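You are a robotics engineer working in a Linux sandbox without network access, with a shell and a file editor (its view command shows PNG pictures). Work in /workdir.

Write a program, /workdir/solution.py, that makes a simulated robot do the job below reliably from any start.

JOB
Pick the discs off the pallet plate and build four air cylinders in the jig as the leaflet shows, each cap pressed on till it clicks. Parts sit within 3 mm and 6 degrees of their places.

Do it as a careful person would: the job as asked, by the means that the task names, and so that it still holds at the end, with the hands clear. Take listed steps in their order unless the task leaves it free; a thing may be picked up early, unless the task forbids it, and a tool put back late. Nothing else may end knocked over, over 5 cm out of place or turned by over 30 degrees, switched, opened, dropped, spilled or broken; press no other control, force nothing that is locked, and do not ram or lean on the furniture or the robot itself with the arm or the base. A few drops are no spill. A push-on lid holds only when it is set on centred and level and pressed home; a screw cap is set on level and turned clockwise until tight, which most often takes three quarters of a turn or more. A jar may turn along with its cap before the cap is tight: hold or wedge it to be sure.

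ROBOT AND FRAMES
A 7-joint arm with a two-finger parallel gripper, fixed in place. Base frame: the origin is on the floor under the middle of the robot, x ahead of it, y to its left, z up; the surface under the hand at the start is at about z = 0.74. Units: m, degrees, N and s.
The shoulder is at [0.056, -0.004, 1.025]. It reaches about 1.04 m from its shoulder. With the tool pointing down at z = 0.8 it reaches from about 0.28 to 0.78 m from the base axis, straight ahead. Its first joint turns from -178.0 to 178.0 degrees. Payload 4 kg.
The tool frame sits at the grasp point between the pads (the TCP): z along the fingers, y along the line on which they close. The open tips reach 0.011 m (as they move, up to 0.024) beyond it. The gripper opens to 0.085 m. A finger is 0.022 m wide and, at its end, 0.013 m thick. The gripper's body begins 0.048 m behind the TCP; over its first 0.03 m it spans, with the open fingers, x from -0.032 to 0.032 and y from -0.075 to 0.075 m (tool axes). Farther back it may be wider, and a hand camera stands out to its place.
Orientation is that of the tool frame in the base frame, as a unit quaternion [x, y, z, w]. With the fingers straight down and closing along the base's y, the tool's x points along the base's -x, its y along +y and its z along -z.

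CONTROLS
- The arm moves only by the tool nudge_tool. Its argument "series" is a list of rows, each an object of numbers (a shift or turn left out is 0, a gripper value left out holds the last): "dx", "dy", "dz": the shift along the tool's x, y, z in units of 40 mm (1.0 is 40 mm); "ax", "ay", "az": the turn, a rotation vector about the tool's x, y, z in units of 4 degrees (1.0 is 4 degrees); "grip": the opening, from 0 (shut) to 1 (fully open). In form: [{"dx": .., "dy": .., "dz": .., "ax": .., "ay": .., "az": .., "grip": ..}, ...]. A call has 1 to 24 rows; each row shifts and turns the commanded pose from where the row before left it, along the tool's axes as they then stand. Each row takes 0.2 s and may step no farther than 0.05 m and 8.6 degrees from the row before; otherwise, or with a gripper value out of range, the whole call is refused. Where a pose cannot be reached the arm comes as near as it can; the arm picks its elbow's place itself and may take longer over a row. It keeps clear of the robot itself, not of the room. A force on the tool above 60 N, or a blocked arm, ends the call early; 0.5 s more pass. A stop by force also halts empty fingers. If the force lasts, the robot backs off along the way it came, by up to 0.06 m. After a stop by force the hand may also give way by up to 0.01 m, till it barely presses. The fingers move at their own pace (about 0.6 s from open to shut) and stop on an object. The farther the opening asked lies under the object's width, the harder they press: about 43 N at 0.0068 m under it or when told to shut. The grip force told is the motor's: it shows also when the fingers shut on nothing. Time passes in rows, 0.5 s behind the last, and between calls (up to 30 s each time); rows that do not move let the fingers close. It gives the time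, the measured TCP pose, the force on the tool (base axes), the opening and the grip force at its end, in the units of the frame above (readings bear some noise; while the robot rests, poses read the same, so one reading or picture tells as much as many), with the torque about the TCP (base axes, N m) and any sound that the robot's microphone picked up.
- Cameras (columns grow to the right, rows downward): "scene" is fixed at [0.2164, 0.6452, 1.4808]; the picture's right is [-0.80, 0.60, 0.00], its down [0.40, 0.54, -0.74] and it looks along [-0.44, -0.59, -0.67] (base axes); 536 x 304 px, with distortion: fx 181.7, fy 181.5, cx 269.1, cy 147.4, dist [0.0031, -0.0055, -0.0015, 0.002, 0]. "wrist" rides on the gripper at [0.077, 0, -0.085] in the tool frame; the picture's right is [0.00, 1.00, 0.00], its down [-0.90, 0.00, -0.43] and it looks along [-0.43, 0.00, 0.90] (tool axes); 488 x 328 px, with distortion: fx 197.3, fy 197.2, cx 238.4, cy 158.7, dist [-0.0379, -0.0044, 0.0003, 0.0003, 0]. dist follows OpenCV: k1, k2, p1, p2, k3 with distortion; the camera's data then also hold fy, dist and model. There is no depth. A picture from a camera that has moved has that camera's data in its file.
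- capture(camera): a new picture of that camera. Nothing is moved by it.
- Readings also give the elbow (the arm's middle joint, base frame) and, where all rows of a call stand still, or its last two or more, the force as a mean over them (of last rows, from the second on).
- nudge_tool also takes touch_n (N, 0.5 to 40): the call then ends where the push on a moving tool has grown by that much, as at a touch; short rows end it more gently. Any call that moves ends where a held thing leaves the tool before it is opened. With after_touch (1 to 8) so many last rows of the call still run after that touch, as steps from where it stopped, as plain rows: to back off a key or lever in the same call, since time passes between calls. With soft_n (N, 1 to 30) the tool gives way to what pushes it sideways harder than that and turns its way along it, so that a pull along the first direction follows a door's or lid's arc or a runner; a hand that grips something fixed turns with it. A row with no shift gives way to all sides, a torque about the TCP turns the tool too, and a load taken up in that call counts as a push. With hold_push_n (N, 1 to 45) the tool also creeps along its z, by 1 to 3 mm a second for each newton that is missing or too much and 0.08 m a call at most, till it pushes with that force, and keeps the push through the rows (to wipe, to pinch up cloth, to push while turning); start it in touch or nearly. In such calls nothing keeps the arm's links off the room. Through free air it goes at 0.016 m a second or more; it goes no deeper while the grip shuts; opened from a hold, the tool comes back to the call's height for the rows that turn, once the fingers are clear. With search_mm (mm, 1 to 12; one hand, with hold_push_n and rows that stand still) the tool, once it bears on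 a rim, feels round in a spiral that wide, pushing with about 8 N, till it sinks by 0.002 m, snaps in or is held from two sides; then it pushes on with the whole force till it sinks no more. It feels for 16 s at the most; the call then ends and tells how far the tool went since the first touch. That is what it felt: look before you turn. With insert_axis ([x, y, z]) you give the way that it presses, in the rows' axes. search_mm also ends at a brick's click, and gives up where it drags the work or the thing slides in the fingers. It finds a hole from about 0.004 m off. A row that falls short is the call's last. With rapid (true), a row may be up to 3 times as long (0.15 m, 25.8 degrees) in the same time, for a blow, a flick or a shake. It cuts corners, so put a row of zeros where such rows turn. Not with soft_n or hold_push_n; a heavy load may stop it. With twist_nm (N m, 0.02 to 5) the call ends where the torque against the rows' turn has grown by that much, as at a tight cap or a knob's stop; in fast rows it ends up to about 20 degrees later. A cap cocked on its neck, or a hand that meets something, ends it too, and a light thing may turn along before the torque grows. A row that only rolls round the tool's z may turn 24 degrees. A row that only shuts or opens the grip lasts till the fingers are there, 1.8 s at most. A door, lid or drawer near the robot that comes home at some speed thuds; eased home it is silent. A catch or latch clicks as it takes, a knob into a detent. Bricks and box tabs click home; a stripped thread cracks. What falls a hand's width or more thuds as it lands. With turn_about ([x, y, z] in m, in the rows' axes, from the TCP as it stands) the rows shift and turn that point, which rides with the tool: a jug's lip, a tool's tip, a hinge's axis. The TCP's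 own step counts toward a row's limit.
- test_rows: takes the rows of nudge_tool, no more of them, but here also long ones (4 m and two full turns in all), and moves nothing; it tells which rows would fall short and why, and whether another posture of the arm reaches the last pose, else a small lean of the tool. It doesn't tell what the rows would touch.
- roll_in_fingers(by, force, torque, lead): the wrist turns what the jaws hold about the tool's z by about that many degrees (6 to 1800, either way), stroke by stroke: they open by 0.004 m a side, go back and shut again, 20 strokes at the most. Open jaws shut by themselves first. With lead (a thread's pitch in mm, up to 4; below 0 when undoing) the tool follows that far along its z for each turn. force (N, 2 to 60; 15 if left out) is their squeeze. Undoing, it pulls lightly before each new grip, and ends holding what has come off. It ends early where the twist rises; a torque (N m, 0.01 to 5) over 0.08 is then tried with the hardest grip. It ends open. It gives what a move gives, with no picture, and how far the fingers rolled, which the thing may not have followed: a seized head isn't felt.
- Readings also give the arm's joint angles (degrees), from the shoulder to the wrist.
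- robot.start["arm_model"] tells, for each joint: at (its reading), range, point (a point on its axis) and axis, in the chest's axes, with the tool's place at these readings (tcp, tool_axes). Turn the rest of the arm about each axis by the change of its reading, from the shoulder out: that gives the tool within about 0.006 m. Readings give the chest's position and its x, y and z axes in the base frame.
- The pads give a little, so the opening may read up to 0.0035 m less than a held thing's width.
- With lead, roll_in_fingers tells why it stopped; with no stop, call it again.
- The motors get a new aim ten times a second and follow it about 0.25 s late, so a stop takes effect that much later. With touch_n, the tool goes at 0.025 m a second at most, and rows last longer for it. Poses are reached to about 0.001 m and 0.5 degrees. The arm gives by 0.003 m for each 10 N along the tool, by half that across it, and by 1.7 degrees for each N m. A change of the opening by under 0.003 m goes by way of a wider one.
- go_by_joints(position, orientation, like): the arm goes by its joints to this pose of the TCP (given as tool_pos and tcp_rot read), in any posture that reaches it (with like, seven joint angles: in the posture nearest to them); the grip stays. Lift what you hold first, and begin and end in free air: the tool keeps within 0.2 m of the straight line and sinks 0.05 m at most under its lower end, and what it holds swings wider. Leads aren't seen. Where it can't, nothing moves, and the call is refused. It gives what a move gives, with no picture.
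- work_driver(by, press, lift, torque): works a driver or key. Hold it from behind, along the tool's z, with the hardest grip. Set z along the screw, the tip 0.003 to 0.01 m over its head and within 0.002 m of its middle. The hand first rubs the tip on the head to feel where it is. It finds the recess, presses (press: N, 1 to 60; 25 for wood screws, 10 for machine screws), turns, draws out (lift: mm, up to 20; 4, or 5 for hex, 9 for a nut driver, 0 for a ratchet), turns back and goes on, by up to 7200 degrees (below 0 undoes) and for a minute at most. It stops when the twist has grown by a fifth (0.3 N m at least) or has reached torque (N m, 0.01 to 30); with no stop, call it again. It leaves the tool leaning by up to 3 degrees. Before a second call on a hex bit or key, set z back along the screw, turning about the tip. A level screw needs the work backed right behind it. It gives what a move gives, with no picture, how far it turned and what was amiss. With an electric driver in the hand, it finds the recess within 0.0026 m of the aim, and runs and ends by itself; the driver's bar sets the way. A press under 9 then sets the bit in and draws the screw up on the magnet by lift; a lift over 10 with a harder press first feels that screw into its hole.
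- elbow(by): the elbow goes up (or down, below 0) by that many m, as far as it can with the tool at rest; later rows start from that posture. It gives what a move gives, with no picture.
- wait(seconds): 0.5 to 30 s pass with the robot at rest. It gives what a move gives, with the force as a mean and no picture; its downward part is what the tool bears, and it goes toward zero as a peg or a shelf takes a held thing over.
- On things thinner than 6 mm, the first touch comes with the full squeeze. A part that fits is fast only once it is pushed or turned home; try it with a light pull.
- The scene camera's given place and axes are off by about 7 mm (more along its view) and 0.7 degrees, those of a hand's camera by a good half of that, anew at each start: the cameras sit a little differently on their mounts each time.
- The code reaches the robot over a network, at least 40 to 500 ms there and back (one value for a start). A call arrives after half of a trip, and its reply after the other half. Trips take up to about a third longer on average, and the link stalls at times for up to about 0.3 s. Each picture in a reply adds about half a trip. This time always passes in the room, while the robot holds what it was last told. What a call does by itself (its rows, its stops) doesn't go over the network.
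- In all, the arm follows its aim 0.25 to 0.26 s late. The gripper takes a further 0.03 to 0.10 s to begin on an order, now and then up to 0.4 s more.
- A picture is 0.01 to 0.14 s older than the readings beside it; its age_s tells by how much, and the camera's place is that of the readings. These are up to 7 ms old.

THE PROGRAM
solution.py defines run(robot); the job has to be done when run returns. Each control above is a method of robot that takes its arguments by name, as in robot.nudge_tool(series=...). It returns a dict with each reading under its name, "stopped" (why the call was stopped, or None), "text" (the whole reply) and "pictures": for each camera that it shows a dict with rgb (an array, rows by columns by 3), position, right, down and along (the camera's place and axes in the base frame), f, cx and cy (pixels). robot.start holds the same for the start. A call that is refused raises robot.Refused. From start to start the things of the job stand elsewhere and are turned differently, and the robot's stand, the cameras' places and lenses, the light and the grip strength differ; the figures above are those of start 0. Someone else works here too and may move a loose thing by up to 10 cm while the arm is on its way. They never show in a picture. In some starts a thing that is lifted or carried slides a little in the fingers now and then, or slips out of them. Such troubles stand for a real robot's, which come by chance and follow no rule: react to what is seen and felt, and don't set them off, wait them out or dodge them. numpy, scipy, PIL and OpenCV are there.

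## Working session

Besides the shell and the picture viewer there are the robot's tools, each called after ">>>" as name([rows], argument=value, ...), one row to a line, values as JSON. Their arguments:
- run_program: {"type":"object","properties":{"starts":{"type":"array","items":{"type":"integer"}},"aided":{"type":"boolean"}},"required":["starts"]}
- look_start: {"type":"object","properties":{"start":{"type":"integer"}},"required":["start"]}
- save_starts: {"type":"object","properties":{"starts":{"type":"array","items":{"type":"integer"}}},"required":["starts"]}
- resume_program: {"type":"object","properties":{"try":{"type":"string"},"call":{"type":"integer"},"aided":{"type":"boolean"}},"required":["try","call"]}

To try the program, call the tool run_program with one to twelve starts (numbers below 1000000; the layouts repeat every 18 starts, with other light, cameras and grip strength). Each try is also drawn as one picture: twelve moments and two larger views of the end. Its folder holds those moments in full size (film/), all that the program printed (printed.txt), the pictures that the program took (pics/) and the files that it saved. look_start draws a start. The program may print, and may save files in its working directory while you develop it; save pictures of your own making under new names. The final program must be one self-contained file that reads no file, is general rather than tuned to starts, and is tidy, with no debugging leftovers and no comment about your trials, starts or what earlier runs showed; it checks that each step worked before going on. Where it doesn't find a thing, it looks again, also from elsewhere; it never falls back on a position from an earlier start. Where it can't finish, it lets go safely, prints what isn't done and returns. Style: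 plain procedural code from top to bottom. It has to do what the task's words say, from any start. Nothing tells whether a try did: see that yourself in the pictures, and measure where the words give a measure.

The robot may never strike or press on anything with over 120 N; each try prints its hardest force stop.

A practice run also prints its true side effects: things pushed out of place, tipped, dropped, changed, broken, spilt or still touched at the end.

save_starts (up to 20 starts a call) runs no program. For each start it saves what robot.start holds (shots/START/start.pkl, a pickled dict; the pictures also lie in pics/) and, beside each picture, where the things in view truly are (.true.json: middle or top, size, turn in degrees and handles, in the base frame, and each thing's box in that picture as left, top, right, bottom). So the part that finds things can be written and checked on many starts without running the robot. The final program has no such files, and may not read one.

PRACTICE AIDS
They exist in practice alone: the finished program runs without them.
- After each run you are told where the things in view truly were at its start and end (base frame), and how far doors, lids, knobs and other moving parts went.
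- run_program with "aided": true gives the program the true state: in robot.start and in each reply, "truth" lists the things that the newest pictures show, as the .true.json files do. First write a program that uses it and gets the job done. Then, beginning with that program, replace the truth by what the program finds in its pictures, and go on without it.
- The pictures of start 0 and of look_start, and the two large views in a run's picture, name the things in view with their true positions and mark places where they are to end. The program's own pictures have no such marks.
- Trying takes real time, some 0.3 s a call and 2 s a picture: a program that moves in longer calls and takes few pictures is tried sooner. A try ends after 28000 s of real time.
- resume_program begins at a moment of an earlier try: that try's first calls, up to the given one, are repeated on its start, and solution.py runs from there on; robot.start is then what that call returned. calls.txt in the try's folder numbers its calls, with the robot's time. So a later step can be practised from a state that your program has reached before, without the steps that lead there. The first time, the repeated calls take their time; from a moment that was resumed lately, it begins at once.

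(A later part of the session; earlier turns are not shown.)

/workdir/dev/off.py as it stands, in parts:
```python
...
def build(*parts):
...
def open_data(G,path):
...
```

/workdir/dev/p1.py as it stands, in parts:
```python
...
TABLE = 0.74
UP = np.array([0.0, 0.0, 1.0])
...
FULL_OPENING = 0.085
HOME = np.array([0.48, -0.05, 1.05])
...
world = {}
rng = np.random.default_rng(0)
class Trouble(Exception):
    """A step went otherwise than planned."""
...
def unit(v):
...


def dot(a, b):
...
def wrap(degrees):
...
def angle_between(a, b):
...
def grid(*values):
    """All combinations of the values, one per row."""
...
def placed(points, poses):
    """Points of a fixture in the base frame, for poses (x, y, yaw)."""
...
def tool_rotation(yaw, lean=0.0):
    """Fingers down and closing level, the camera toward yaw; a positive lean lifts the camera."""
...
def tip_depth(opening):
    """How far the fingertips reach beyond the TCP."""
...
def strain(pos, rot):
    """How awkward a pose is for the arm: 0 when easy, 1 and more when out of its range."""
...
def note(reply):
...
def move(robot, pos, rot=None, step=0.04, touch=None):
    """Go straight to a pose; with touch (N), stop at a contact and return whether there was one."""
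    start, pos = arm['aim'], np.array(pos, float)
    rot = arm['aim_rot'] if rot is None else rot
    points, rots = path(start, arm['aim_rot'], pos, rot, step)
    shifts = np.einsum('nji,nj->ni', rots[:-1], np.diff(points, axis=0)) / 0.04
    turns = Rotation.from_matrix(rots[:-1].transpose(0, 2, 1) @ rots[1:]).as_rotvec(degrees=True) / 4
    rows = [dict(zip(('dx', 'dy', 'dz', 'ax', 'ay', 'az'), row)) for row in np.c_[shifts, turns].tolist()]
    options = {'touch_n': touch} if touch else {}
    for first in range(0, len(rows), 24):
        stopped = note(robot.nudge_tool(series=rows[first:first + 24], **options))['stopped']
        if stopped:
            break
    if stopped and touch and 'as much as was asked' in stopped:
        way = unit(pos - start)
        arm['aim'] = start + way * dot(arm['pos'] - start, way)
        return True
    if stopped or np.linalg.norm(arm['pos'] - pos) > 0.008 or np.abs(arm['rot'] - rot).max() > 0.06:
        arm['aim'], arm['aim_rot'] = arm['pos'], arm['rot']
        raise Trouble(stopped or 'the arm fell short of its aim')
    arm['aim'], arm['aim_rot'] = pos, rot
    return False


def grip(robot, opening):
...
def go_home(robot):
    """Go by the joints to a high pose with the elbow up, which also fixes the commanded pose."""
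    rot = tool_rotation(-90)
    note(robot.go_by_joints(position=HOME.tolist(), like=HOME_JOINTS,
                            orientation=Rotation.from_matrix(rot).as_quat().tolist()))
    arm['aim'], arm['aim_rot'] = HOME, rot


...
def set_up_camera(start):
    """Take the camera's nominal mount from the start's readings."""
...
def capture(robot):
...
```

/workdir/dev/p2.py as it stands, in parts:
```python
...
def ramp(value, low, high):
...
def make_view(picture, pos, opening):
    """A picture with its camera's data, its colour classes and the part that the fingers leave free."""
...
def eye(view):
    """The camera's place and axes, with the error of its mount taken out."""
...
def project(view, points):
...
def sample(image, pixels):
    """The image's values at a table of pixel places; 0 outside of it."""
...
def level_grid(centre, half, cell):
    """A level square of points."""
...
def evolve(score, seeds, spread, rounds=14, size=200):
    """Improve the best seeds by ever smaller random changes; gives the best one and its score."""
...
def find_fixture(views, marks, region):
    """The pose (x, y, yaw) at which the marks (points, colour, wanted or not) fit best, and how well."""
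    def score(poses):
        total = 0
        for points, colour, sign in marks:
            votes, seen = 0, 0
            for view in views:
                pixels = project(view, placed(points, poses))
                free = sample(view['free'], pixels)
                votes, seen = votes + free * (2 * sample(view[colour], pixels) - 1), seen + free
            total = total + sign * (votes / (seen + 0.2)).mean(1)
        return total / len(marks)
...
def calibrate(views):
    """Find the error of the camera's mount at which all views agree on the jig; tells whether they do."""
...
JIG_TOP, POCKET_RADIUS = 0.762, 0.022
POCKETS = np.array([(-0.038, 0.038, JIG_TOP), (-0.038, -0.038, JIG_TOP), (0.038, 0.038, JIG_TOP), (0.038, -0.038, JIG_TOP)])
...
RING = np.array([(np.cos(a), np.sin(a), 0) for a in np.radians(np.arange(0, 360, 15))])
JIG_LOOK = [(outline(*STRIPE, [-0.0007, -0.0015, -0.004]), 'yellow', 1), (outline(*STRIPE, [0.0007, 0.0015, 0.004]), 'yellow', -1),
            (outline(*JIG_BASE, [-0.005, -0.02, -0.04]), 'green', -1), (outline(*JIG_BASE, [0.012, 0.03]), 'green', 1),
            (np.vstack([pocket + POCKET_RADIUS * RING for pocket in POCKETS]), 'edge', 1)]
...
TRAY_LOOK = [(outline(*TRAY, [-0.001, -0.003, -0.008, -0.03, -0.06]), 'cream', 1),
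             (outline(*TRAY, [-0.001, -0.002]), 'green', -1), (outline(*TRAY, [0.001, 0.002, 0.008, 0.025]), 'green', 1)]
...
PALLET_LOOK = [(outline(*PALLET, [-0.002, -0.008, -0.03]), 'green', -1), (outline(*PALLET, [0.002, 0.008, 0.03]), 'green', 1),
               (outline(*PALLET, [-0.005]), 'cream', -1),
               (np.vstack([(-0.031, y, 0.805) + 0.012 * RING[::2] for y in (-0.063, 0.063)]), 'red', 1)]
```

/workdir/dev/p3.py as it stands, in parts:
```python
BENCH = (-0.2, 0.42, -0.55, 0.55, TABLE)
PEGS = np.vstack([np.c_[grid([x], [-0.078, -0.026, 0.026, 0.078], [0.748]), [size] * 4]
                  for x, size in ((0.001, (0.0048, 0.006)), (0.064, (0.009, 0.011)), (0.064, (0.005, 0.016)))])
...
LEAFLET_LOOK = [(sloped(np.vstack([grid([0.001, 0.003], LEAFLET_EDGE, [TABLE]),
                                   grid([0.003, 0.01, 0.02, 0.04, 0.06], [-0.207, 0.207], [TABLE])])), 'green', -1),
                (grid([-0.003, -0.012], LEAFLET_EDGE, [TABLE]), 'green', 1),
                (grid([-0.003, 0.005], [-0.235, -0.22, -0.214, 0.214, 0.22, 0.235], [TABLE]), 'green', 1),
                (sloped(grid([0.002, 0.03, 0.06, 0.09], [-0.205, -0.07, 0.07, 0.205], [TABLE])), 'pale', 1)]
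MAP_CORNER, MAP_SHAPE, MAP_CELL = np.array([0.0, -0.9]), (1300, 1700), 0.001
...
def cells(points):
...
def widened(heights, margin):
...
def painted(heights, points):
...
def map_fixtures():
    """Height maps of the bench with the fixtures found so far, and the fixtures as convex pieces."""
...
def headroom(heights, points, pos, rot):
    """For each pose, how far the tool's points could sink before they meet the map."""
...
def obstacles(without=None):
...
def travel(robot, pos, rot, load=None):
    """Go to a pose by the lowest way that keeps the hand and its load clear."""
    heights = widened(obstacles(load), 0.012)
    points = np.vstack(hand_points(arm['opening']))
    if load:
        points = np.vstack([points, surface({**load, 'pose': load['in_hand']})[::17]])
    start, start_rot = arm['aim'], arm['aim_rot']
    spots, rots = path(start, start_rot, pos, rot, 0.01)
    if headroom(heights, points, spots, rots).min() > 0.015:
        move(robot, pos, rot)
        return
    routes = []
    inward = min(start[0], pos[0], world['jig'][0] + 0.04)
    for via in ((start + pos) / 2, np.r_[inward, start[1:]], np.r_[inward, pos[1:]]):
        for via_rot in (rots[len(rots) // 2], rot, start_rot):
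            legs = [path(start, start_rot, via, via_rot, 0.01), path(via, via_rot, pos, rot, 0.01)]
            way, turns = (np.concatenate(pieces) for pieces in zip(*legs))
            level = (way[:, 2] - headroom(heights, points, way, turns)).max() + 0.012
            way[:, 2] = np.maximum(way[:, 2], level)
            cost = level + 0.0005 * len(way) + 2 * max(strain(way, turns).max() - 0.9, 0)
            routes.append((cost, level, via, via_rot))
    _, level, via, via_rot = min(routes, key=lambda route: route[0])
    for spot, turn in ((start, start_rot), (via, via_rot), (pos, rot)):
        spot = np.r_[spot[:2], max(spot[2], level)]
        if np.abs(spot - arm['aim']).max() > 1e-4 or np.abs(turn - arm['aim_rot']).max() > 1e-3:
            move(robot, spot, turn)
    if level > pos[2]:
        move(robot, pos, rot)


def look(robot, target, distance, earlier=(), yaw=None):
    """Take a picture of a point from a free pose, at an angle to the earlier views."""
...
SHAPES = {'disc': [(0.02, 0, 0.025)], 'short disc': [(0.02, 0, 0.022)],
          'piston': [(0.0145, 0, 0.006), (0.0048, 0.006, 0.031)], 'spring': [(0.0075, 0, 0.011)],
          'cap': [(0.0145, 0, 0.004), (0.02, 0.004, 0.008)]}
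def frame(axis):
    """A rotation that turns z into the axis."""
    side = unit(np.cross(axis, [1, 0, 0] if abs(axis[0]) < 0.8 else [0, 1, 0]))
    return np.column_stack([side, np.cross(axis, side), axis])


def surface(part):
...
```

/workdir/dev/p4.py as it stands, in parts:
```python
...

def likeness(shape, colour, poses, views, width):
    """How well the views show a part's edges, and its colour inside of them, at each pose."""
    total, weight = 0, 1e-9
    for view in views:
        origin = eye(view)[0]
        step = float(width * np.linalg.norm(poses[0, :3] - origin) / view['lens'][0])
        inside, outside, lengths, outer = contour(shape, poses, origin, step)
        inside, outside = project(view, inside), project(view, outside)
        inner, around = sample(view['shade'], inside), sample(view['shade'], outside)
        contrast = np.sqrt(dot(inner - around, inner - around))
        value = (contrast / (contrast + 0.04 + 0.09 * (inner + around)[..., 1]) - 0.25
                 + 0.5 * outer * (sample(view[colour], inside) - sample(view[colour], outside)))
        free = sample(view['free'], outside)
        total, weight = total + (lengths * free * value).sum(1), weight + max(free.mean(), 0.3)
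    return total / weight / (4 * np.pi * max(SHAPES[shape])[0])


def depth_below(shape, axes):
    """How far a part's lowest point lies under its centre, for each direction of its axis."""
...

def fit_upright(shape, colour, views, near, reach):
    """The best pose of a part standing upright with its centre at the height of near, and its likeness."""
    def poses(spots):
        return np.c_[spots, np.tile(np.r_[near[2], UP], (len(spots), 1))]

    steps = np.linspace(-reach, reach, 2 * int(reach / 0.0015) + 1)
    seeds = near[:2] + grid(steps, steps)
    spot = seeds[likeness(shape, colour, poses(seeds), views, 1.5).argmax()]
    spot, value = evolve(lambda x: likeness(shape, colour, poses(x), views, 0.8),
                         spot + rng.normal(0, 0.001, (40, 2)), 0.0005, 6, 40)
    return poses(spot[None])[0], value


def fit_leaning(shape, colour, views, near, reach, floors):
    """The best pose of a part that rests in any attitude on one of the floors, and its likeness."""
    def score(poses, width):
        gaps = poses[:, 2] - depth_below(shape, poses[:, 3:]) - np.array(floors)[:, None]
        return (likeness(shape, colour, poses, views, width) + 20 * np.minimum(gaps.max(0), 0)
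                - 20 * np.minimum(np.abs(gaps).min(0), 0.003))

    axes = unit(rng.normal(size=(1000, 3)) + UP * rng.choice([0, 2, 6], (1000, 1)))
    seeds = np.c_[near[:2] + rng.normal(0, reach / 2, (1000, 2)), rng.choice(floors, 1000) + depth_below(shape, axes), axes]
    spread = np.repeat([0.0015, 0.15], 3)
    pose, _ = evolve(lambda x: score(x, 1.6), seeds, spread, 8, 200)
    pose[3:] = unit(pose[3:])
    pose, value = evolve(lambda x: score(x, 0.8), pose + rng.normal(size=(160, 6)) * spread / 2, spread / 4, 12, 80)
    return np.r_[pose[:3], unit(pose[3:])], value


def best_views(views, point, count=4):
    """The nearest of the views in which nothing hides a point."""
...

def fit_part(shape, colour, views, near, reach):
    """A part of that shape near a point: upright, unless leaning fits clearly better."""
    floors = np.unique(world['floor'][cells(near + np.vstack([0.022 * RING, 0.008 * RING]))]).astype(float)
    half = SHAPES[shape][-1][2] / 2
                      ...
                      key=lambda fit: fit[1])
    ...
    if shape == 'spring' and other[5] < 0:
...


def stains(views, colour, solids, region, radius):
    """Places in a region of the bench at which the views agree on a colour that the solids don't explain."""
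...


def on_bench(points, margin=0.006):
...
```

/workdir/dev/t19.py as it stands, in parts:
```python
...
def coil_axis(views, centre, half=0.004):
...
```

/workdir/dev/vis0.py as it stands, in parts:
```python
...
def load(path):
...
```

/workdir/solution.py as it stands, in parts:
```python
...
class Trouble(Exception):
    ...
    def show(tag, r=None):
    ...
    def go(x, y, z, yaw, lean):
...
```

```bash
cd /workdir && python3 - <<'E'
p=open('dev/p4.py').read()
a=p.index("def fit_upright"); b=p.index("def fit_leaning")
p=p[:a]+'''def fit_place(shape, cue, views, near, floor, reach, axis=UP):
    """The best pose of a part that rests on a floor with its axis as given, and its likeness."""
    def poses(spots):
        return np.c_[spots, np.tile(np.r_[floor + depth_below(shape, axis), axis], (len(spots), 1))]

    steps = np.linspace(-reach, reach, 2 * int(reach / 0.0015) + 1)
    seeds = near[:2] + grid(steps, steps)
    spot = seeds[likeness(shape, cue, poses(seeds), views, 1.5).argmax()]
    spot, value = evolve(lambda x: likeness(shape, cue, poses(x), views, 0.8),
                         spot + rng.normal(0, 0.001, (40, 2)), 0.0005, 6, 40)
    return poses(spot[None])[0], value


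'''+p[b:]
a=p.index("def fit_part"); b=p.index("def stains")
p=p[:a]+'''def coil_axis(views, centre):
    """The direction of a spring's axis, from the stripes that its coils show in the views."""
    axes, misfit = unit(rng.normal(size=(4000, 3))), 0
    patch = level_grid(np.zeros(3), 0.007, 0.00035)
    weight = np.exp(-dot(patch, patch) / 0.004 ** 2)
    for view in views:
        plane = frame(unit(centre - eye(view)[0]))
        detail = np.log(view['source'][0]['rgb'][..., 1].astype(np.float32) + 12)
        detail -= cv2.GaussianBlur(detail, (0, 0), 1.0)
        pixels = project(view, centre + patch @ plane.T).astype(np.float32)
        down, across = np.gradient(cv2.remap(detail, pixels, None, cv2.INTER_CUBIC))
        slope = down + 1j * across
        slope /= np.abs(slope) + 0.3 * np.abs(slope).mean() + 1e-9
        stripes = (weight * slope ** 2).sum() / ((weight * np.abs(slope) ** 2).sum() + 1e-9)
        misfit = misfit + np.abs(stripes - 0.7 * (axes @ plane @ [1, 1j, 0]) ** 2) ** 2
    return axes[misfit.argmin()]


def fit_part(shape, cue, views, near, reach):
    """A part of that shape near a point: upright, unless another attitude fits clearly better."""
    floors = np.unique(world['floor'][cells(near + np.vstack([0.022 * RING, 0.008 * RING]))]).astype(float)

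    def resting(axis):
        return max((fit_place(shape, cue, views, near, floor, reach, axis) for floor in floors), key=lambda fit: fit[1])

    pose, value = resting(UP)
    other, better = fit_leaning(shape, cue, views, near, reach, floors)
    least_tilt = 3
    if shape == 'spring':
        other[3:] *= np.sign(other[5])
        least_tilt, coils = 15, coil_axis(views, pose[:3])
        if abs(coils[2]) < 0.55:
            (pose, value), better = resting(unit(coils * [1, 1, 0])), 0
    if better > value + (0.04 if angle_between(other[3:], UP) > least_tilt else 0.1):
        pose, value = other, better
    return {'shape': shape, 'pose': pose, 'likeness': value}


'''+p[b:]
p=p.replace("def likeness(shape, colour,","def likeness(shape, cue,").replace("view[colour]","view[cue]").replace("def fit_leaning(shape, colour,","def fit_leaning(shape, cue,").replace("likeness(shape, colour, poses, views, width)","likeness(shape, cue, poses, views, width)").replace("def stains(views, colour,","def stains(views, cue,")
open('dev/p4.py','w').write(p)
p=open('dev/p3.py').read()
p=p.replace('''    """A rotation that turns z into the axis."""
    side = unit(np.cross(axis, [1, 0, 0] if abs(axis[0]) < 0.8 else [0, 1, 0]))''','''    """A rotation that turns z into the axis and leaves x level."""
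    side = unit(np.cross(UP, axis)) if np.hypot(*axis[:2]) > 1e-6 else np.array([1.0, 0.0, 0.0])''')
open('dev/p3.py','w').write(p)
p=open('dev/p1.py').read()
p=p.replace("""        arm['aim'] = start + way * dot(arm['pos'] - start, way)
        return True
    if stopped or np.linalg.norm(arm['pos'] - pos) > 0.008 or np.abs(arm['rot'] - rot).max() > 0.06:
        arm['aim'], arm['aim_rot'] = arm['pos'], arm['rot']
        raise Trouble(stopped or 'the arm fell short of its aim')
    arm['aim'], arm['aim_rot'] = pos, rot
    return False
""","""        arm['aim'], arm['trust'] = start + way * dot(arm['pos'] - start, way), 1
        return True
    if stopped or np.linalg.norm(arm['pos'] - pos) > 0.008 or np.abs(arm['rot'] - rot).max() > 0.06:
        arm['aim'], arm['aim_rot'], arm['trust'] = arm['pos'], arm['rot'], 1
        raise Trouble(stopped or 'the arm fell short of its aim')
    arm['trust'] = min(arm['trust'] + 1, 5)
    slip = Rotation.from_matrix(arm['rot'] @ rot.T).as_rotvec()
    arm['aim'] = pos + (arm['pos'] - pos) / arm['trust']
    arm['aim_rot'] = Rotation.from_rotvec(slip / arm['trust']).as_matrix() @ rot
    return False
""").replace("arm['aim'], arm['aim_rot'] = HOME, rot","arm['aim'], arm['aim_rot'], arm['trust'] = HOME, rot, 5")
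p=p.replace("    rot = arm['aim_rot'] if rot is None else rot\n","    rot = arm['aim_rot'] if rot is None else rot\n")
open('dev/p1.py','w').write(p)
p=open('dev/p3.py').read()
p=p.replace("np.abs(spot - arm['aim']).max() > 1e-4 or np.abs(turn - arm['aim_rot']).max() > 1e-3","np.abs(spot - arm['aim']).max() > 0.002 or np.abs(turn - arm['aim_rot']).max() > 0.01")
p=p.replace("    if level > pos[2]:\n","    if level > pos[2] or np.abs(pos - arm['aim']).max() > 0.001:\n")
open('dev/p3.py','w').write(p)
E
cat > dev/p5.py <<'E'


NESTS = grid([-0.031, 0.031], [-0.063, 0.063], [0.786])
CUES = {'red': 'red', 'black': 'black', 'silver': 'odd', 'blue': 'blue'}


def height(shape):
    return SHAPES[shape][-1][2]


def tint(shape, pose, views):
    """Whether a disc or piston at that pose is red, black or silver."""
    radius, low, high = SHAPES[shape][0]
    ring = pose[:3] + (0.7 * radius * RING + (low + high - height(shape)) / 2 * UP) @ frame(pose[3:]).T
    red, green, _ = np.median([sample(view['tone'], project(view, ring[None]))[0] for view in views], (0, 1))
    return 'red' if red - green > 0.35 else 'black' if green < (4.45 if shape == 'piston' else 3.85) else 'silver'


def overlap(part, other):
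    """Whether two parts can't both be there."""
    reach = max(SHAPES[part['shape']][0][0], SHAPES[other['shape']][0][0])
    return np.linalg.norm(part['pose'][:2] - other['pose'][:2]) < reach


def nested_discs(views, region):
    """The discs that seem to stand in the pallet's nests."""
    found = []
    for nest in placed(NESTS, world['pallet']):
        close = best_views(views, nest + 0.02 * UP)
        if close and (region[0] < nest[:2]).all() and (nest[:2] < region[1]).all():
            colour = tint('disc', np.r_[nest + 0.012 * UP, UP], close)
            shape = 'short disc' if colour == 'black' else 'disc'
            pose, value = fit_place(shape, CUES[colour], close, nest, nest[2], 0.006)
            found.append({'shape': shape, 'colour': colour, 'pose': pose, 'likeness': value})
    return found


def find_parts(views, region):
    """Replace what is known of the loose parts in a region by what the views show."""
    low, high = np.array(region)
    parts = [part for part in world['parts'] if 'built' in part
             or (part['pose'][:2] < low + 0.01).any() or (part['pose'][:2] > high - 0.01).any()]

    def add(candidates, least):
        for part in sorted(candidates, key=lambda part: -part['likeness']):
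            if part['likeness'] > least and not any(overlap(part, other) for other in parts):
                parts.append(part)

    def spots(cue, fixtures, radius):
        solids = [piece for name in fixtures for piece in world['pieces'][name]] + [surface(part)[::7] for part in parts]
        return [(spot, share, best_views(views, spot)) for spot, share in stains(views, cue, solids, region, radius)
                if best_views(views, spot)]

    add(nested_discs(views, region), 0.15)
    add([{**fit_part('cap', 'blue', close, spot, 0.008), 'colour': 'blue'}
         for spot, _, close in spots('blue', ['leaflet'], 0.02)], 0.2)
    candidates = []
    for spot, share, close in spots('odd', world['pieces'], 0.008):
        if np.linalg.norm(placed(PEGS[:, :3], world['tray'])[:, :2] - spot[:2], axis=1).min() < 0.006:
            continue
        piston = fit_part('piston', 'odd', close, spot, 0.008)
        candidates.append({**piston, 'colour': tint('piston', piston['pose'], close), 'share': share})
        if share > 0.68 and piston['likeness'] < 0.3:
            candidates.append({**fit_part('spring', 'odd', close, spot, 0.005), 'colour': 'silver', 'share': share})
    add([part for part in candidates if part['colour'] != 'red'], 0.18)
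    world['parts'] = parts


def bench_point(x, y):
    """A point on the bench, given from the middle of the jig."""
    return placed([(x, y, 0.755)], world['jig'])[0]


def pictures(robot, stops, distance):
    """Views of points (x, y from the jig, camera's yaw), as far as they can be had."""
    views = []
    for x, y, yaw in stops:
        try:
            views.append(look(robot, bench_point(x, y), distance, yaw=yaw))
        except Trouble:
            regain(robot)
    return views


def look_round(robot, target, distance, count):
    """Views of a point from several sides."""
    views = []
    for _ in range(count):
        views.append(look(robot, target, distance, views))
    return views


def locate(robot, name, marks, views, region, stops):
    """Find a fixture in the views, or else in further ones."""
    for attempt in range(4):
        pose, value = find_fixture(views, marks, region)
        if value > 0.55:
            world[name] = pose
            return
        views += pictures(robot, stops + rng.normal(0, [0.04, 0.1, 25], (len(stops), 3)), 0.3)
    raise Trouble(f'the {name} was not found')


def find_jig(robot):
    """Find the jig from high up, then set the camera's mount right on views of it from all round."""
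    views = []
    for shift, yaw in ((0, -90), (0, 90), (0.2, 90), (-0.2, -90), (0.2, -60), (-0.2, 60)):
        move(robot, HOME + [0, shift, 0], tool_rotation(yaw))
        views.append(capture(robot))
        world['jig'], value = find_fixture(views, JIG_LOOK, ([0.3, -0.35, -30], [0.85, 0.35, 30]))
        if len(views) > 1 and value > 0.42:
            break
    else:
        raise Trouble('the jig was not found')
    map_fixtures()
    for attempt in range(3):
        views = [look(robot, bench_point(0, 0), distance + 0.02 * attempt, yaw=yaw)
                 for yaw, distance in ((90, 0.27), (115, 0.19), (35, 0.19), (-35, 0.19), (-115, 0.27), (-90, 0.19))]
        if calibrate(views):
            return views
    raise Trouble('the views of the jig do not agree')


def survey(robot):
    """Find the fixtures and the parts."""
    near_strip = np.array([(-0.03, -0.44, 90), (-0.03, -0.29, 90), (-0.05, -0.14, 90), (-0.03, 0.13, 90), (0.03, 0.28, 90)])
    views = find_jig(robot) + pictures(robot, near_strip, 0.25)
    jig = world['jig']
    around = jig - [0.3, 0.6, 30], jig + [0.4, 0.6, 30]
    locate(robot, 'tray', TRAY_LOOK, views, around, near_strip[:3])
    locate(robot, 'pallet', PALLET_LOOK, views, around, near_strip[3:])
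    locate(robot, 'leaflet', LEAFLET_LOOK, views, (jig + [0.1, -0.3, -20], jig + [0.35, 0.3, 20]), near_strip[2:])
    map_fixtures()
    views = [make_view(*view['source']) for view in views]
    views += pictures(robot, [(0.1, 0.1, -90), (0.1, -0.12, -90), (0.05, -0.26, -90), (0.05, -0.4, -90),
                              (0.27, -0.3, -30), (0.27, -0.45, 30)], 0.24)
    find_parts(views, (jig[:2] + BENCH[0:3:2], jig[:2] + [BENCH[1], 0.4]))


def search_bench(robot):
    """Look over the whole bench anew, from other places than before."""
    stops = [(x, y, yaw) for yaw, x, ys in ((90, -0.08, (-0.45, -0.3, -0.15, 0.05, 0.25, 0.45)), (-90, 0.1, (0.45, 0.25, 0.05, -0.15, -0.3, -0.45)))
             for y in ys] + [(0.28, -0.3, -30), (0.28, -0.45, 30), (0.28, 0.42, 0)]
    views = pictures(robot, stops + rng.normal(0, [0.02, 0.03, 20], (len(stops), 3)), 0.23)
    find_parts(views, (world['jig'][:2] + BENCH[0:3:2], world['jig'][:2] + BENCH[1:4:2]))


def search_near(robot, point, distance, half):
    """Look at a place from three sides and find the parts round it."""
    find_parts(look_round(robot, point, distance, 3), (point[:2] - half, point[:2] + half))
E
cat > dev/p6.py <<'E'


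# ---------------------------------------------------------------- picking up and setting down

# Where a part is gripped (radius, from and to above its foot), and the fingertips' height above its foot for fitting it.
HANDLES = {'disc': (0.02, 0.0, 0.025, 0.011), 'short disc': (0.02, 0.0, 0.022, 0.010),
           'piston': (0.0048, 0.008, 0.031, 0.023), 'spring': (0.0075, 0.0, 0.011, 0.0035),
           'cap': (0.02, 0.004, 0.008, 0.0015)}
LEAST_LEAN, MOST_LEAN = -35, 62


def loose_parts():
    return [part for part in world['parts'] if 'built' not in part]


def forget(part):
    world['parts'] = [other for other in world['parts'] if other is not part]


def clearance(heights, openings, pos, rot, margin):
    """For each pose, how far the hand could sink at any of the openings, with a margin to the sides."""
    pads, rest = (np.vstack(group) for group in zip(*map(hand_points, openings)))
    return np.minimum(headroom(widened(heights, margin), pads, pos, rot),
                      headroom(widened(heights, margin + 0.006), rest, pos, rot) - 0.003)


def plan_grasp(part, daring):
    """The best grasp across a part; a direct one holds it as it is needed for fitting."""
    shape, centre, axis = part['shape'], part['pose'][:3], part['pose'][3:]
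    radius, low, high, tips = HANDLES[shape]
    foot, tilt = centre - axis * height(shape) / 2, angle_between(axis, UP)
    yaw, lean, offset = grid(np.arange(-180, 180, 7.5), np.arange(-180, 180, 10), np.linspace(-0.008, 0.008, 5)).T
    rot = frame(axis) @ tool_rotation(yaw, lean)
    direct = (lean == 0) & (tilt < (1 if shape == 'spring' else 40))
    between = np.where(direct[:, None], foot + tips * axis, foot + (low + high) / 2 * axis + 0.006 * rot[..., 2])
    pos = between + offset[:, None] * rot[..., 0] - tip_depth(2 * radius) * rot[..., 2]
    effort = strain(pos, rot)
    keep = (rot[:, 2, 2] < -0.4) & (np.abs(rot[:, 2, 1]) < 0.5) & (effort < 1.1) & (np.abs(lean) < 180)
    pos, rot, lean, direct, effort = (values[keep] for values in (pos, rot, lean, direct, effort))
    if shape == 'spring':
        lean = wrap(2 * lean - 30) / 2 + 15
    body = surface(part)
    heights = painted(obstacles(part), body[np.linalg.norm(np.cross(body - centre, axis), axis=1) > radius + 0.001])
    handle = foot + np.linspace(low, high, 12)[:, None] * axis
    plans = []
    for gap in (0.0035, 0.007):
        openings = 2 * radius + np.array([0, gap, 2 * gap])
        lifted = pos + np.maximum(0.001 - clearance(heights, openings, pos, rot, 0.001), 0)[:, None] * UP
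        across, _, along = ((handle - lifted[:, None]) @ rot).transpose(2, 0, 1)
        bite = np.minimum(0.011 - np.abs(across), tip_depth(2 * radius) - along).max(1)
        corners = lifted[:, None] + grid([-0.011, 0.011], [0], [tip_depth(2 * radius)]) @ rot.transpose(0, 2, 1)
        drop = np.maximum(-dot(corners - foot, axis).min(1), 0)
        cost = (np.where(direct, 0, 4 + np.abs(lean - np.clip(lean, LEAST_LEAN, MOST_LEAN)) / 10 + drop / 0.004)
                + 2 * effort + 8 * ramp(effort, 0.75, 1.1) + 6 * ramp(bite, 0.006, 0.001) + 100 * (bite < 0.0012)
                + np.abs(across).min(1) / 0.008 + 3 * np.abs(rot[:, 2, 1]) + (1 + rot[:, 2, 2]) + 0.8 * (gap < 0.005)
                + sum(0.7 * (clearance(heights, openings[::2], lifted, rot, margin) < 0) for margin in (0.002, 0.004, 0.007))
                + angle_between(rot[..., 0], arm['aim_rot'][:, 0]) / 400 + daring * rng.random(len(pos)))
        best = cost.argmin() if len(cost) else None
        if best is not None and cost[best] < 100:
            plans.append({'cost': cost[best], 'pos': lifted[best], 'rot': rot[best], 'opening': openings[2],
                          'direct': direct[best], 'bite': bite[best]})
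    return min(plans, key=lambda plan: plan['cost'], default=None)


def holds(part):
    return abs(arm['opening'] - 2 * HANDLES[part['shape']][0]) < 0.0025


def pick(robot, part, grasp):
    """Grip a part and lift it."""
    pos, rot = grasp['pos'], grasp['rot']
    width = 2 * HANDLES[part['shape']][0]
    above = pos + (surface(part)[:, 2].max() - (pos + tip_depth(width) * rot[:, 2])[2] + 0.014) * UP
    grip(robot, grasp['opening'])
    travel(robot, above, rot)
    if move(robot, pos, rot, 0.003, touch=3):
        if arm['pos'][2] > pos[2] + 0.003:
            raise Trouble('the fingers met something on the way down')
        move(robot, arm['aim'] + 0.001 * UP, rot)
    grip(robot, width - 0.0075)
    if not holds(part):
        grip(robot, grasp['opening'])
        raise Trouble('the fingers did not close on the part')
    centre, axis = (part['pose'][:3] - arm['pos']) @ arm['rot'], part['pose'][3:] @ arm['rot']
    part['in_hand'], arm['load'] = np.r_[centre * [1, 0, 1], unit(axis * [1, 0, 1])], part
    move(robot, pos + 0.02 * UP, rot, 0.01)


def let_go(robot, part):
    """Open the fingers, note where the part was left and rise clear of it."""
    held = part['in_hand']
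    part['pose'], arm['load'] = np.r_[arm['pos'] + arm['rot'] @ held[:3], arm['rot'] @ held[3:]], None
    grip(robot, 2 * HANDLES[part['shape']][0] + 0.012)
    move(robot, arm['aim'] + 0.03 * UP, step=0.015)


def set_down(robot, part):
    """Stand the held part on a clear patch of the mat, as upright as the hand can turn it."""
    heights, held = obstacles(part), part['in_hand']
    room = cv2.distanceTransform((heights < TABLE + 0.001).astype(np.uint8), cv2.DIST_L2, 5) * MAP_CELL
    spots = grid(np.arange(0.3, 0.8, 0.02), np.arange(-0.6, 0.6, 0.02), [TABLE])
    spots = spots[on_bench(spots, 0.045) & (room[cells(spots)] > 0.035)]
    merit = (np.linalg.norm((spots - arm['pos'])[:, :2], axis=1) / 0.25 + 3 * ramp(room[cells(spots)], 0.07, 0.035)
             + 10 * strain(spots + 0.03 * UP, np.tile(tool_rotation(0), (len(spots), 1, 1))) + ~on_bench(spots, 0.08))
    index, yaw, lean = grid(np.argsort(merit)[:150:5], np.arange(-180, 180, 15), np.linspace(LEAST_LEAN, MOST_LEAN, 21)).T
    rot, index = tool_rotation(yaw, lean), index.astype(int)
    axis = rot @ held[3:]
    tilt = angle_between(np.abs(axis) if part['shape'] == 'spring' else axis, UP)
    pos = spots[index] + depth_below(part['shape'], axis)[:, None] * UP - rot @ held[:3]
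    width = 2 * HANDLES[part['shape']][0]
    drop = np.maximum(-clearance(heights, [width, width + 0.012], pos, rot, 0.006), 0)
    effort = strain(pos, rot)
    best = np.argmin(merit[index] + tilt / 6 + drop / 0.003 + 2 * effort + 20 * (effort > 0.8)
                     + angle_between(rot[..., 0], arm['aim_rot'][:, 0]) / 180)
    pos, rot = pos[best] + drop[best] * UP, rot[best]
    travel(robot, pos + 0.016 * UP, rot, part)
    move(robot, pos - 0.008 * UP, rot, 0.002, touch=3)
    let_go(robot, part)
    part['pose'][2:] = np.r_[TABLE + height(part['shape']) / 2, UP]


def regain(robot):
    """Rise from where the hand is, and bring a twisted arm back into its usual posture."""
    for rise in (0.02, 0.03):
        try:
            move(robot, arm['aim'] + rise * UP, step=0.015)
        except Trouble:
            continue
    if np.abs(arm['joints'][[2, 4]]).max() > 100:
        try:
            move(robot, np.r_[arm['aim'][:2], max(arm['aim'][2], HOME[2])])
        finally:
            go_home(robot)


def recover(robot):
    """After a trouble: set down what is still held, or look for what has fallen."""
    part, where = arm['load'], arm['pos']
    regain(robot)
    if part and holds(part):
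        set_down(robot, part)
    elif part:
        arm['load'] = None
        forget(part)
        grip(robot, FULL_OPENING)
        search_near(robot, np.r_[where[:2], 0.755], 0.22, 0.14)


def inspect(robot, part):
    """Look closely at a part; gives it as it is now seen, or None if it isn't there."""
    centre = part['pose'][:3]
    grip(robot, FULL_OPENING)
    search_near(robot, centre, 0.16, 0.06)
    return next((other for other in loose_parts() if (other['shape'], other['colour']) == (part['shape'], part['colour'])
                 and np.linalg.norm(other['pose'][:2] - centre[:2]) < 0.02), None)


def set_aside(robot, part, daring):
    """Move a part that is in the way to a clear patch."""
    part = inspect(robot, part)
    grasp = part and plan_grasp(part, daring)
    if grasp:
        pick(robot, part, grasp)
        set_down(robot, part)


def take(robot, shape, colour, daring):
    """Try to get a part of that kind into the hand, held for fitting; gives it, or None if more has to be done."""
    def promise(part):
        return part['likeness'] - 0.1 * sum(np.linalg.norm(part['pose'][:2] - spot) < 0.008 for spot in world['tried'])

    part = max((part for part in loose_parts() if (part['shape'], part['colour']) == (shape, colour)), key=promise, default=None)
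    if not part or promise(part) < 0:
        covers = [other for other in loose_parts() if other['shape'] == 'cap' and other['pose'][5] < 0.99]
        if shape == 'spring' and covers and world['searches'] % 2:
            for cap in covers:
                set_aside(robot, cap, daring)
                search_near(robot, cap['pose'][:3], 0.16, 0.06)
        else:
            search_bench(robot)
        world['searches'] += 1
        world['tried'] = []
        return None
    last_seen = part['pose'][:3]
    part = inspect(robot, part)
    if not part:
        search_near(robot, last_seen, 0.23, 0.13)
        world['tried'].append(last_seen[:2])
        return None
    world['tried'].append(part['pose'][:2])
    grasp = plan_grasp(part, daring)
    if not grasp:
        others = [other for other in loose_parts() if other is not part]
        set_aside(robot, min(others, key=lambda other: np.linalg.norm(other['pose'][:3] - last_seen), default=part), daring)
        return None
    pick(robot, part, grasp)
    if grasp['direct']:
        return part
    set_down(robot, part)
    return None
E
cat > dev/p7.py <<'E'


# ---------------------------------------------------------------- building

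# The leaflet's cylinders 1 to 4, each from the bottom up.
CYLINDERS = [[(disc, disc_colour), ('piston', piston_colour), ('spring', 'silver'), ('cap', 'blue')]
             for disc, disc_colour, piston_colour in (('disc', 'red', 'black'), ('short disc', 'black', 'silver'),
                                                      ('disc', 'silver', 'silver'), ('disc', 'red', 'black'))]
POCKET_FLOOR, BORE_FLOOR, ROD_TOP = 0.756, 0.761, 0.792


def level_turn(pos, opening, stack):
    """An easy turn of the upright tool at a place, with room for the fingers beside the stack."""
    rot = tool_rotation(np.arange(-180, 180, 15))
    spots = np.tile(pos, (len(rot), 1))
    others = [surface(part) for part in world['parts'] if part is not arm['load'] and not any(part is own for own in stack)]
    heights = painted(world['ground'], np.vstack(others)) if others else world['ground']
    cost = (3 * strain(spots, rot) + angle_between(rot[..., 0], arm['aim_rot'][:, 0]) / 180
            + sum(3 * (clearance(heights, [opening], spots, rot, margin) < 0.001) for margin in (0.002, 0.006)))
    return rot[cost.argmin()]


def feel_for_hole(robot):
    """Let the arm feel round for the hole that the held part bears on."""
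    reply = note(robot.nudge_tool(series=[{}], hold_push_n=8, search_mm=4))
    arm['aim'], arm['trust'] = arm['pos'], 1
    return reply


def fit(robot, part, number):
    """Lower the held part into or onto a cylinder until it is seated or threaded, and let go."""
    shape, stack = part['shape'], world['stacks'][number]
    middle = stack[min(len(stack), 2) - 1]['pose'][:2] if stack else placed(POCKETS, world['jig'])[number, :2]
    rim = POCKET_FLOOR + height(CYLINDERS[number][0][0])
    held, width = part['in_hand'], 2 * HANDLES[shape][0]
    foot = held[:3] - held[3:] * height(shape) / 2
    seat = (POCKET_FLOOR, BORE_FLOOR, BORE_FLOOR + 0.006, rim - 0.004)[len(stack)]
    entry = (JIG_TOP, rim, ROD_TOP, ROD_TOP)[len(stack)]
    end = max(seat, rim + tip_depth(width) - foot[2]) if stack else seat
    enough = entry - 0.004 if len(stack) > 1 else end + 0.003
    rot = level_turn(np.r_[middle, end + foot[2]], width + 0.012, stack)
    origin = np.r_[middle, 0] - rot @ foot
    travel(robot, origin + (entry + 0.015) * UP, rot, part)
    move(robot, origin + (entry + 0.004) * UP, rot)
    for attempt in range(4):
        touched = move(robot, np.r_[origin[:2], origin[2] + end - 0.004], rot, 0.002, touch=3)
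        if arm['pos'][2] - origin[2] < enough:
            break
        feel_for_hole(robot)
        origin[:2] = arm['pos'][:2]
    else:
        raise Trouble(f'the {shape} did not go in')
    if not touched or not holds(part):
        raise Trouble(f'the {shape} did not meet its seat')
    let_go(robot, part)
    part['pose'][2:] = np.r_[seat + height(shape) / 2, UP]
    part['built'] = number
    stack.append(part)


def press_cap(robot, number):
    """Press a cylinder's cap with the fingertips on both sides of the rod until it clicks."""
    stack, opening = world['stacks'][number], 0.017
    top = surface(stack[3])[:, 2].max() + tip_depth(opening)
    rot = level_turn(np.r_[stack[1]['pose'][:2], top], opening, stack)
    grip(robot, opening)
    above = np.r_[stack[1]['pose'][:2], ROD_TOP + tip_depth(opening) + 0.005]
    travel(robot, above + 0.012 * UP, rot)
    move(robot, above, rot)
    move(robot, np.r_[above[:2], top - 0.003], rot, 0.002, touch=3)
    contact = arm['aim']
    for depth in (0.003, 0.006, 0.01):
        move(robot, contact - depth * UP, rot, 0.001, touch=30)
        if any('snap' in sound for sound in arm['heard']):
            break
    regain(robot)
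    return any('snap' in sound for sound in arm['heard'])


def check_jig(robot):
    """Look at the jig and note where the discs and rods stand."""
    grip(robot, FULL_OPENING)
    views = look_round(robot, bench_point(0, 0) + 0.02 * UP, 0.18, 3)
    for stack in world['stacks']:
        if stack:
            disc = stack[0]
            disc['pose'], disc['likeness'] = fit_place(disc['shape'], CUES[disc['colour']], views, disc['pose'], POCKET_FLOOR, 0.004)
            for part in stack[1:]:
                part['pose'][:2] = disc['pose'][:2]
    return views


def add_part(robot, number):
    """Put the next part on a cylinder; tells whether that worked."""
    shape, colour = CYLINDERS[number][len(world['stacks'][number])]
    pocket = placed(POCKETS, world['jig'])[number]
    failures = 0
    for attempt in range(16):
        try:
            in_the_way = [part for part in loose_parts() if np.linalg.norm(part['pose'][:2] - pocket[:2]) < 0.042]
            if in_the_way:
                set_aside(robot, in_the_way[0], failures)
                continue
            part = take(robot, shape, colour, failures)
            if part:
                arm['heard'] = []
                fit(robot, part, number)
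                return shape != 'cap' or press_cap(robot, number)
        except Trouble as trouble:
            print(f'cylinder {number + 1}, {shape}: {trouble}')
            failures += 1
            recover(robot)
    return False


def run(robot):
    arm.update(heard=[], load=None)
    world.update(parts=[], stacks=[[] for _ in CYLINDERS], tried=[], searches=0)
    note(robot.start)
    set_up_camera(robot.start)
    go_home(robot)
    survey(robot)
    for step in range(4):
        for number in range(4):
            if len(world['stacks'][number]) == step and not add_part(robot, number):
                print(f'not done: cylinder {number + 1}, {CYLINDERS[number][step][0]}')
        check_jig(robot)
    regain(robot)
E
cat > dev/dbg.py <<'E'


# ======== development logging (not part of the final program)
import pickle, time, traceback
LOG = open('log.txt', 'w'); CALLS = []; DUMP = []; TRUTH = []
def log(*a):
    print('%4d' % len(CALLS), *a, file=LOG, flush=True)
def mm(v):
    return (np.array(v) * 1000).round(1).tolist()
NM = {'cylinder disc': 'disc', 'rod piston': 'piston', 'cylinder cap': 'cap', 'return spring': 'spring'}
def true_of(part, centre=None):
    centre = part['pose'][:3] if centre is None else centre
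    C = [t for t in TRUTH if t['name'] in NM and NM[t['name']] in part['shape']]
    if not C: return ''
    t = min(C, key=lambda t: np.linalg.norm(t['centre'] - centre))
    return ' err%s T%d' % (mm(centre - t['centre']), t['tilt'])
def desc(p):
    return '%s %s %s T%d L%.2f%s' % (p['colour'], p['shape'], np.rint((p['pose'][:3] - [*world['jig'][:2], TABLE]) * 1000).astype(int).tolist(), angle_between(p['pose'][3:], UP), p['likeness'], '/%.2f' % p['share'] if 'share' in p else '')
class Proxy:
    def __init__(s, r): s.r = r; s.start = r.start; s.Refused = r.Refused
    def __getattr__(s, name):
        def call(**k):
            reply = getattr(s.r, name)(**k)
            if name == 'capture' and 'truth' in reply:
                T = reply['truth']; TRUTH[:] = T['things'] if isinstance(T, dict) else T
            CALLS.append((name, k, {key: reply.get(key) for key in ('tool_pos', 'tcp_rot', 'ft_force', 'grip_width', 'stopped', 'joint angles', 'time_s')}))
            H = [l for l in reply['text'].split('\n') if l.startswith('heard')]
            if H: log('   ', H)
            if reply.get('stopped'): log('    stop:', 'touch' if 'as much as was asked' in reply['stopped'] else reply['stopped'][:200], mm(reply['tool_pos']), reply['ft_force'], mm(reply['grip_width']))
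            if 'search_mm' in k: log('    search:', reply['text'][:600].replace('\n', ' | '))
            return reply
        return call
def wrap_fn(name, before=None, after=None):
    fn = globals()[name]
    def w(*a, **k):
        if before: before(*a, **k)
        t = time.process_time(); r = fn(*a, **k)
        if after: after(r, time.process_time() - t, *a, **k)
        return r
    globals()[name] = w
def raw(views): return [dict(zip(('picture', 'pos', 'opening'), v['source'])) for v in views]
def after_find(r, t, views, region):
    low, high = region
    log('find %dviews %.0fs:' % (len(views), t), ' | '.join(desc(p) for p in loose_parts() if (p['pose'][:2] > low).all() and (p['pose'][:2] < high).all()))
def before_find(views, region):
    DUMP.append(dict(kind='find', call=len(CALLS), views=raw(views), region=region, parts=[dict(p) for p in world['parts']], truth=list(TRUTH)))
wrap_fn('find_parts', before_find, after_find)
wrap_fn('calibrate', None, lambda r, t, v: log('calibrate', r, mm(arm['mount_error']), mm(world['jig'][:2]), round(world['jig'][2], 2), np.round(arm.get('dbg', [0, 0])[1:], 2)))
wrap_fn('plan_grasp', None, lambda g, t, p, d: log('grasp', desc(p) + true_of(p), '->', g and 'cost %.1f direct %d bite %.1f open %.0f yaw %d lean %d roll %d (%.1fs)' % (g['cost'], g['direct'], g['bite'] * 1e3, g['opening'] * 1e3, np.degrees(np.arctan2(g['rot'][1, 0], g['rot'][0, 0])), np.degrees(np.arcsin(g['rot'][2, 0])), np.degrees(np.arcsin(g['rot'][2, 1])), t)))
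wrap_fn('pick', None, lambda r, t, robot, p, g: log('picked width', mm(arm['opening']), 'in hand', mm(p['in_hand'][:3]), 'joints', arm['joints'].round().tolist()))
wrap_fn('set_down', None, lambda r, t, robot, p: log('set down', desc(p)))
wrap_fn('fit', lambda robot, p, n: log('fit', p['shape'], n + 1), lambda r, t, robot, p, n: log('FITTED', desc(p)))
wrap_fn('press_cap', None, lambda r, t, robot, n: log('PRESSED', r))
wrap_fn('recover', lambda robot: log('TROUBLE', traceback.format_exc().strip().split('\n')[-1], mm(arm['pos']), mm(arm['opening']), arm['joints'].round().tolist()))
wrap_fn('search_bench', lambda robot: log('SEARCH BENCH'))
def after_check(views, t, robot):
    DUMP.append(dict(kind='check', call=len(CALLS), views=raw(views), parts=[dict(p) for p in world['parts']], truth=list(TRUTH)))
    log('check', ' | '.join('L%.2f' % s[0]['likeness'] + true_of(s[0]) for s in world['stacks'] if s))
wrap_fn('check_jig', None, after_check)
_move = move
def move(robot, pos, rot=None, step=0.04, touch=None):
    p = arm.get('load')
    if HOVER and p and touch and TRUTH:
        v = capture(robot); c = arm['pos'] + arm['rot'] @ p['in_hand'][:3]
        C = [t for t in TRUTH if t['name'] in NM and NM[t['name']] in p['shape']]
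        t = min(C, key=lambda t: np.linalg.norm(t['centre'] - c)) if C else None
        if t: log('    hover: held true-believed (tool)', mm((t['centre'] - c) @ arm['rot']), 'T', t['tilt'], 'arm err', mm((arm['pos'] - pos)[:2]), 'true-target', mm((t['centre'] - (pos + arm['rot'] @ p['in_hand'][:3]))[:2]))
        DUMP.append(dict(kind='hover', call=len(CALLS), views=raw([v]), part=dict(p), truth=list(TRUTH), rot=arm['rot'], parts=[dict(p) for p in world['parts']]))
    return _move(robot, pos, rot, step, touch)
HOVER = True
_run = run
def run(robot):
    try:
        _run(Proxy(robot))
    except Exception:
        log(traceback.format_exc()); print('CRASH', traceback.format_exc()[-300:])
    log('END cpu %.0f' % time.process_time(), 'time', CALLS[-1][2]['time_s'])
    pickle.dump(dict(calls=CALLS, dump=DUMP, world={k: world.get(k) for k in ('jig', 'tray', 'pallet', 'leaflet')},
                     arm={k: arm.get(k) for k in ('mount_pos', 'mount_rot', 'mount_error', 'cast')}), open('dump.pkl', 'wb'))
E
cat > mk.sh <<'E'
#!/bin/bash
cd /workdir; cat dev/p1.py dev/p2.py dev/p3.py dev/p4.py dev/p5.py dev/p6.py dev/p7.py ${1:-dev/dbg.py} > solution.py; python3 -m pyflakes solution.py 2>/dev/null | head; python3 -c "import ast;ast.parse(open('solution.py').read())"
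E
chmod +x mk.sh; ./mk.sh; df -h /workdir | tail -1
cat > dev/t20.py <<'E'
exec(open('/workdir/dev/off.py').read())
G=build('p1','p2','p3','p4','p5','p6','p7'); globals().update(G)
cache=pickle.load(open('dev/cache.pkl','rb'))
for p in list(cache)[int(sys.argv[1]):int(sys.argv[2])]:
    d=open_data(G,p); arm['mount_error']=cache[p][0]; world.update(cache[p][1]); map_fixtures(); J=world['jig']; world['parts']=[]
    V=[make_view(*v['source']) for v in d['survey']+d['cal']]; R=(J[:2]+[-.2,-.55],J[:2]+[.42,.4])
    find_parts(V,R); arm['aim_rot']=tool_rotation(0); print(p)
    for q in world['parts']:
        t=time.time(); g=plan_grasp(q,0)
        print('  %s %s %s T%d L%.2f'%(q['colour'],q['shape'],np.rint((q['pose'][:3]-[*J[:2],TABLE])*1e3).astype(int).tolist(),angle_between(q['pose'][3:],UP),q['likeness']),g and 'cost %.1f direct %d bite %.1f open %.0f yaw %d lean %d roll %d (%.1fs)' % (g['cost'], g['direct'], g['bite'] * 1e3, g['opening'] * 1e3, np.degrees(np.arctan2(g['rot'][1, 0], g['rot'][0, 0])), np.degrees(np.arcsin(g['rot'][2, 0])), np.degrees(np.arcsin(g['rot'][2, 1])), time.time()-t))
E
(OMP_NUM_THREADS=1 python3 dev/t20.py 0 1 > v/a.txt 2>&1 &  OMP_NUM_THREADS=1 python3 dev/t20.py 2 3 > v/b.txt 2>&1; wait); cat v/a.txt v/b.txt
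```

```text
/dev/vda        252G  2.0G   80G   3% /
runs/013_start30/data.pkl
  red disc [9, 187, 59] T0 L0.63 cost 0.0 direct 1 bite 11.0 open 54 yaw 0 lean 0 roll 0 (1.9s)
  red disc [9, 314, 59] T0 L0.61 cost 0.3 direct 1 bite 11.0 open 54 yaw 0 lean 0 roll 0 (1.5s)
  black short disc [71, 188, 57] T0 L0.56 cost 0.3 direct 1 bite 11.0 open 54 yaw 0 lean 0 roll 0 (1.5s)
  silver disc [66, 315, 59] T0 L0.26 cost 1.5 direct 1 bite 11.0 open 54 yaw 0 lean 0 roll 0 (1.4s)
  blue cap [168, -78, 4] T0 L0.48 cost 4.9 direct 1 bite 6.5 open 54 yaw -157 lean 0 roll 0 (1.3s)
  blue cap [-81, -272, 4] T0 L0.47 cost 0.0 direct 1 bite 6.5 open 54 yaw 0 lean 0 roll 0 (1.9s)
  blue cap [-60, -193, 6] T10 L0.46 cost 3.4 direct 1 bite 3.8 open 54 yaw 74 lean 0 roll 10 (1.8s)
  blue cap [185, -396, 4] T0 L0.46 cost 7.0 direct 0 bite 4.5 open 54 yaw -29 lean 29 roll 0 (0.6s)
  black piston [299, -279, 16] T0 L0.52 cost 5.5 direct 0 bite 6.2 open 24 yaw 14 lean 50 roll 0 (0.5s)
  silver spring [111, -57, 6] T0 L0.45 cost 0.4 direct 1 bite 7.5 open 29 yaw 0 lean 0 roll 0 (1.9s)
  silver spring [141, 80, 6] T0 L0.43 cost 1.3 direct 1 bite 7.5 open 29 yaw 0 lean 0 roll 0 (1.5s)
  silver spring [71, -185, 14] T0 L0.37 cost 1.2 direct 1 bite 7.0 open 29 yaw -7 lean 0 roll 0 (1.8s)
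  silver piston [-6, -131, 16] T0 L0.34 cost 0.0 direct 1 bite 8.0 open 24 yaw 0 lean 0 roll 0 (2.1s)
  silver spring [-50, -171, 6] T0 L0.29 cost 8.1 direct 1 bite 2.0 open 29 yaw 59 lean 0 roll 0 (2.2s)
  silver spring [129, -139, 8] T90 L0.27 cost 9.1 direct 0 bite 4.5 open 29 yaw -72 lean 49 roll 0 (0.7s)
  silver spring [-41, -336, 9] T72 L0.27 cost 11.3 direct 0 bite 1.5 open 29 yaw -140 lean -11 roll -7 (1.1s)
  silver piston [14, -244, 24] T0 L0.26 cost 0.0 direct 1 bite 8.0 open 24 yaw 0 lean 0 roll 0 (2.4s)
runs/014_start32/data.pkl
  red disc [10, 187, 59] T0 L0.59 cost 0.0 direct 1 bite 11.0 open 54 yaw 0 lean 0 roll 0 (2.0s)
  red disc [10, 314, 59] T0 L0.55 cost 0.3 direct 1 bite 11.0 open 54 yaw 0 lean 0 roll 0 (1.5s)
  black short disc [72, 187, 57] T0 L0.53 cost 0.3 direct 1 bite 11.0 open 54 yaw 0 lean 0 roll 0 (1.5s)
  silver disc [70, 313, 59] T0 L0.28 cost 2.0 direct 1 bite 7.0 open 54 yaw 0 lean 0 roll 0 (2.0s)
  blue cap [59, -260, 12] T0 L0.43 cost 0.3 direct 1 bite 6.5 open 54 yaw -67 lean 0 roll 0 (1.6s)
  blue cap [150, -382, 16] T167 L0.43 cost 12.4 direct 0 bite 7.3 open 54 yaw 101 lean -37 roll 3 (0.7s)
  blue cap [-26, -123, 4] T0 L0.40 cost 0.2 direct 1 bite 6.5 open 54 yaw -75 lean 0 roll 0 (2.0s)
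  blue cap [41, -36, 20] T0 L0.32 None
  black piston [264, -219, 16] T0 L0.47 cost 4.7 direct 0 bite 8.4 open 24 yaw 14 lean 39 roll 0 (0.6s)
  black piston [200, -196, 16] T0 L0.45 cost 4.2 direct 0 bite 6.6 open 24 yaw 0 lean 29 roll 0 (0.8s)
  silver spring [111, 38, 6] T0 L0.43 cost 0.4 direct 1 bite 7.5 open 29 yaw 0 lean 0 roll 0 (1.5s)
  silver spring [153, -362, 9] T64 L0.43 None
  silver spring [36, -203, 14] T0 L0.41 cost 0.2 direct 1 bite 7.5 open 29 yaw 75 lean 0 roll 0 (1.8s)
  silver spring [159, 36, 6] T0 L0.41 cost 2.4 direct 1 bite 7.0 open 29 yaw 150 lean 0 roll 0 (1.3s)
  silver spring [70, -105, 6] T0 L0.40 cost 0.7 direct 1 bite 7.0 open 29 yaw -82 lean 0 roll 0 (1.7s)
  silver piston [49, -408, 16] T0 L0.38 cost 3.5 direct 1 bite 7.0 open 24 yaw -29 lean 0 roll 0 (1.6s)
  silver piston [147, -101, 16] T0 L0.30 cost 1.5 direct 1 bite 8.0 open 24 yaw -55 lean 0 roll 0 (2.0s)
```

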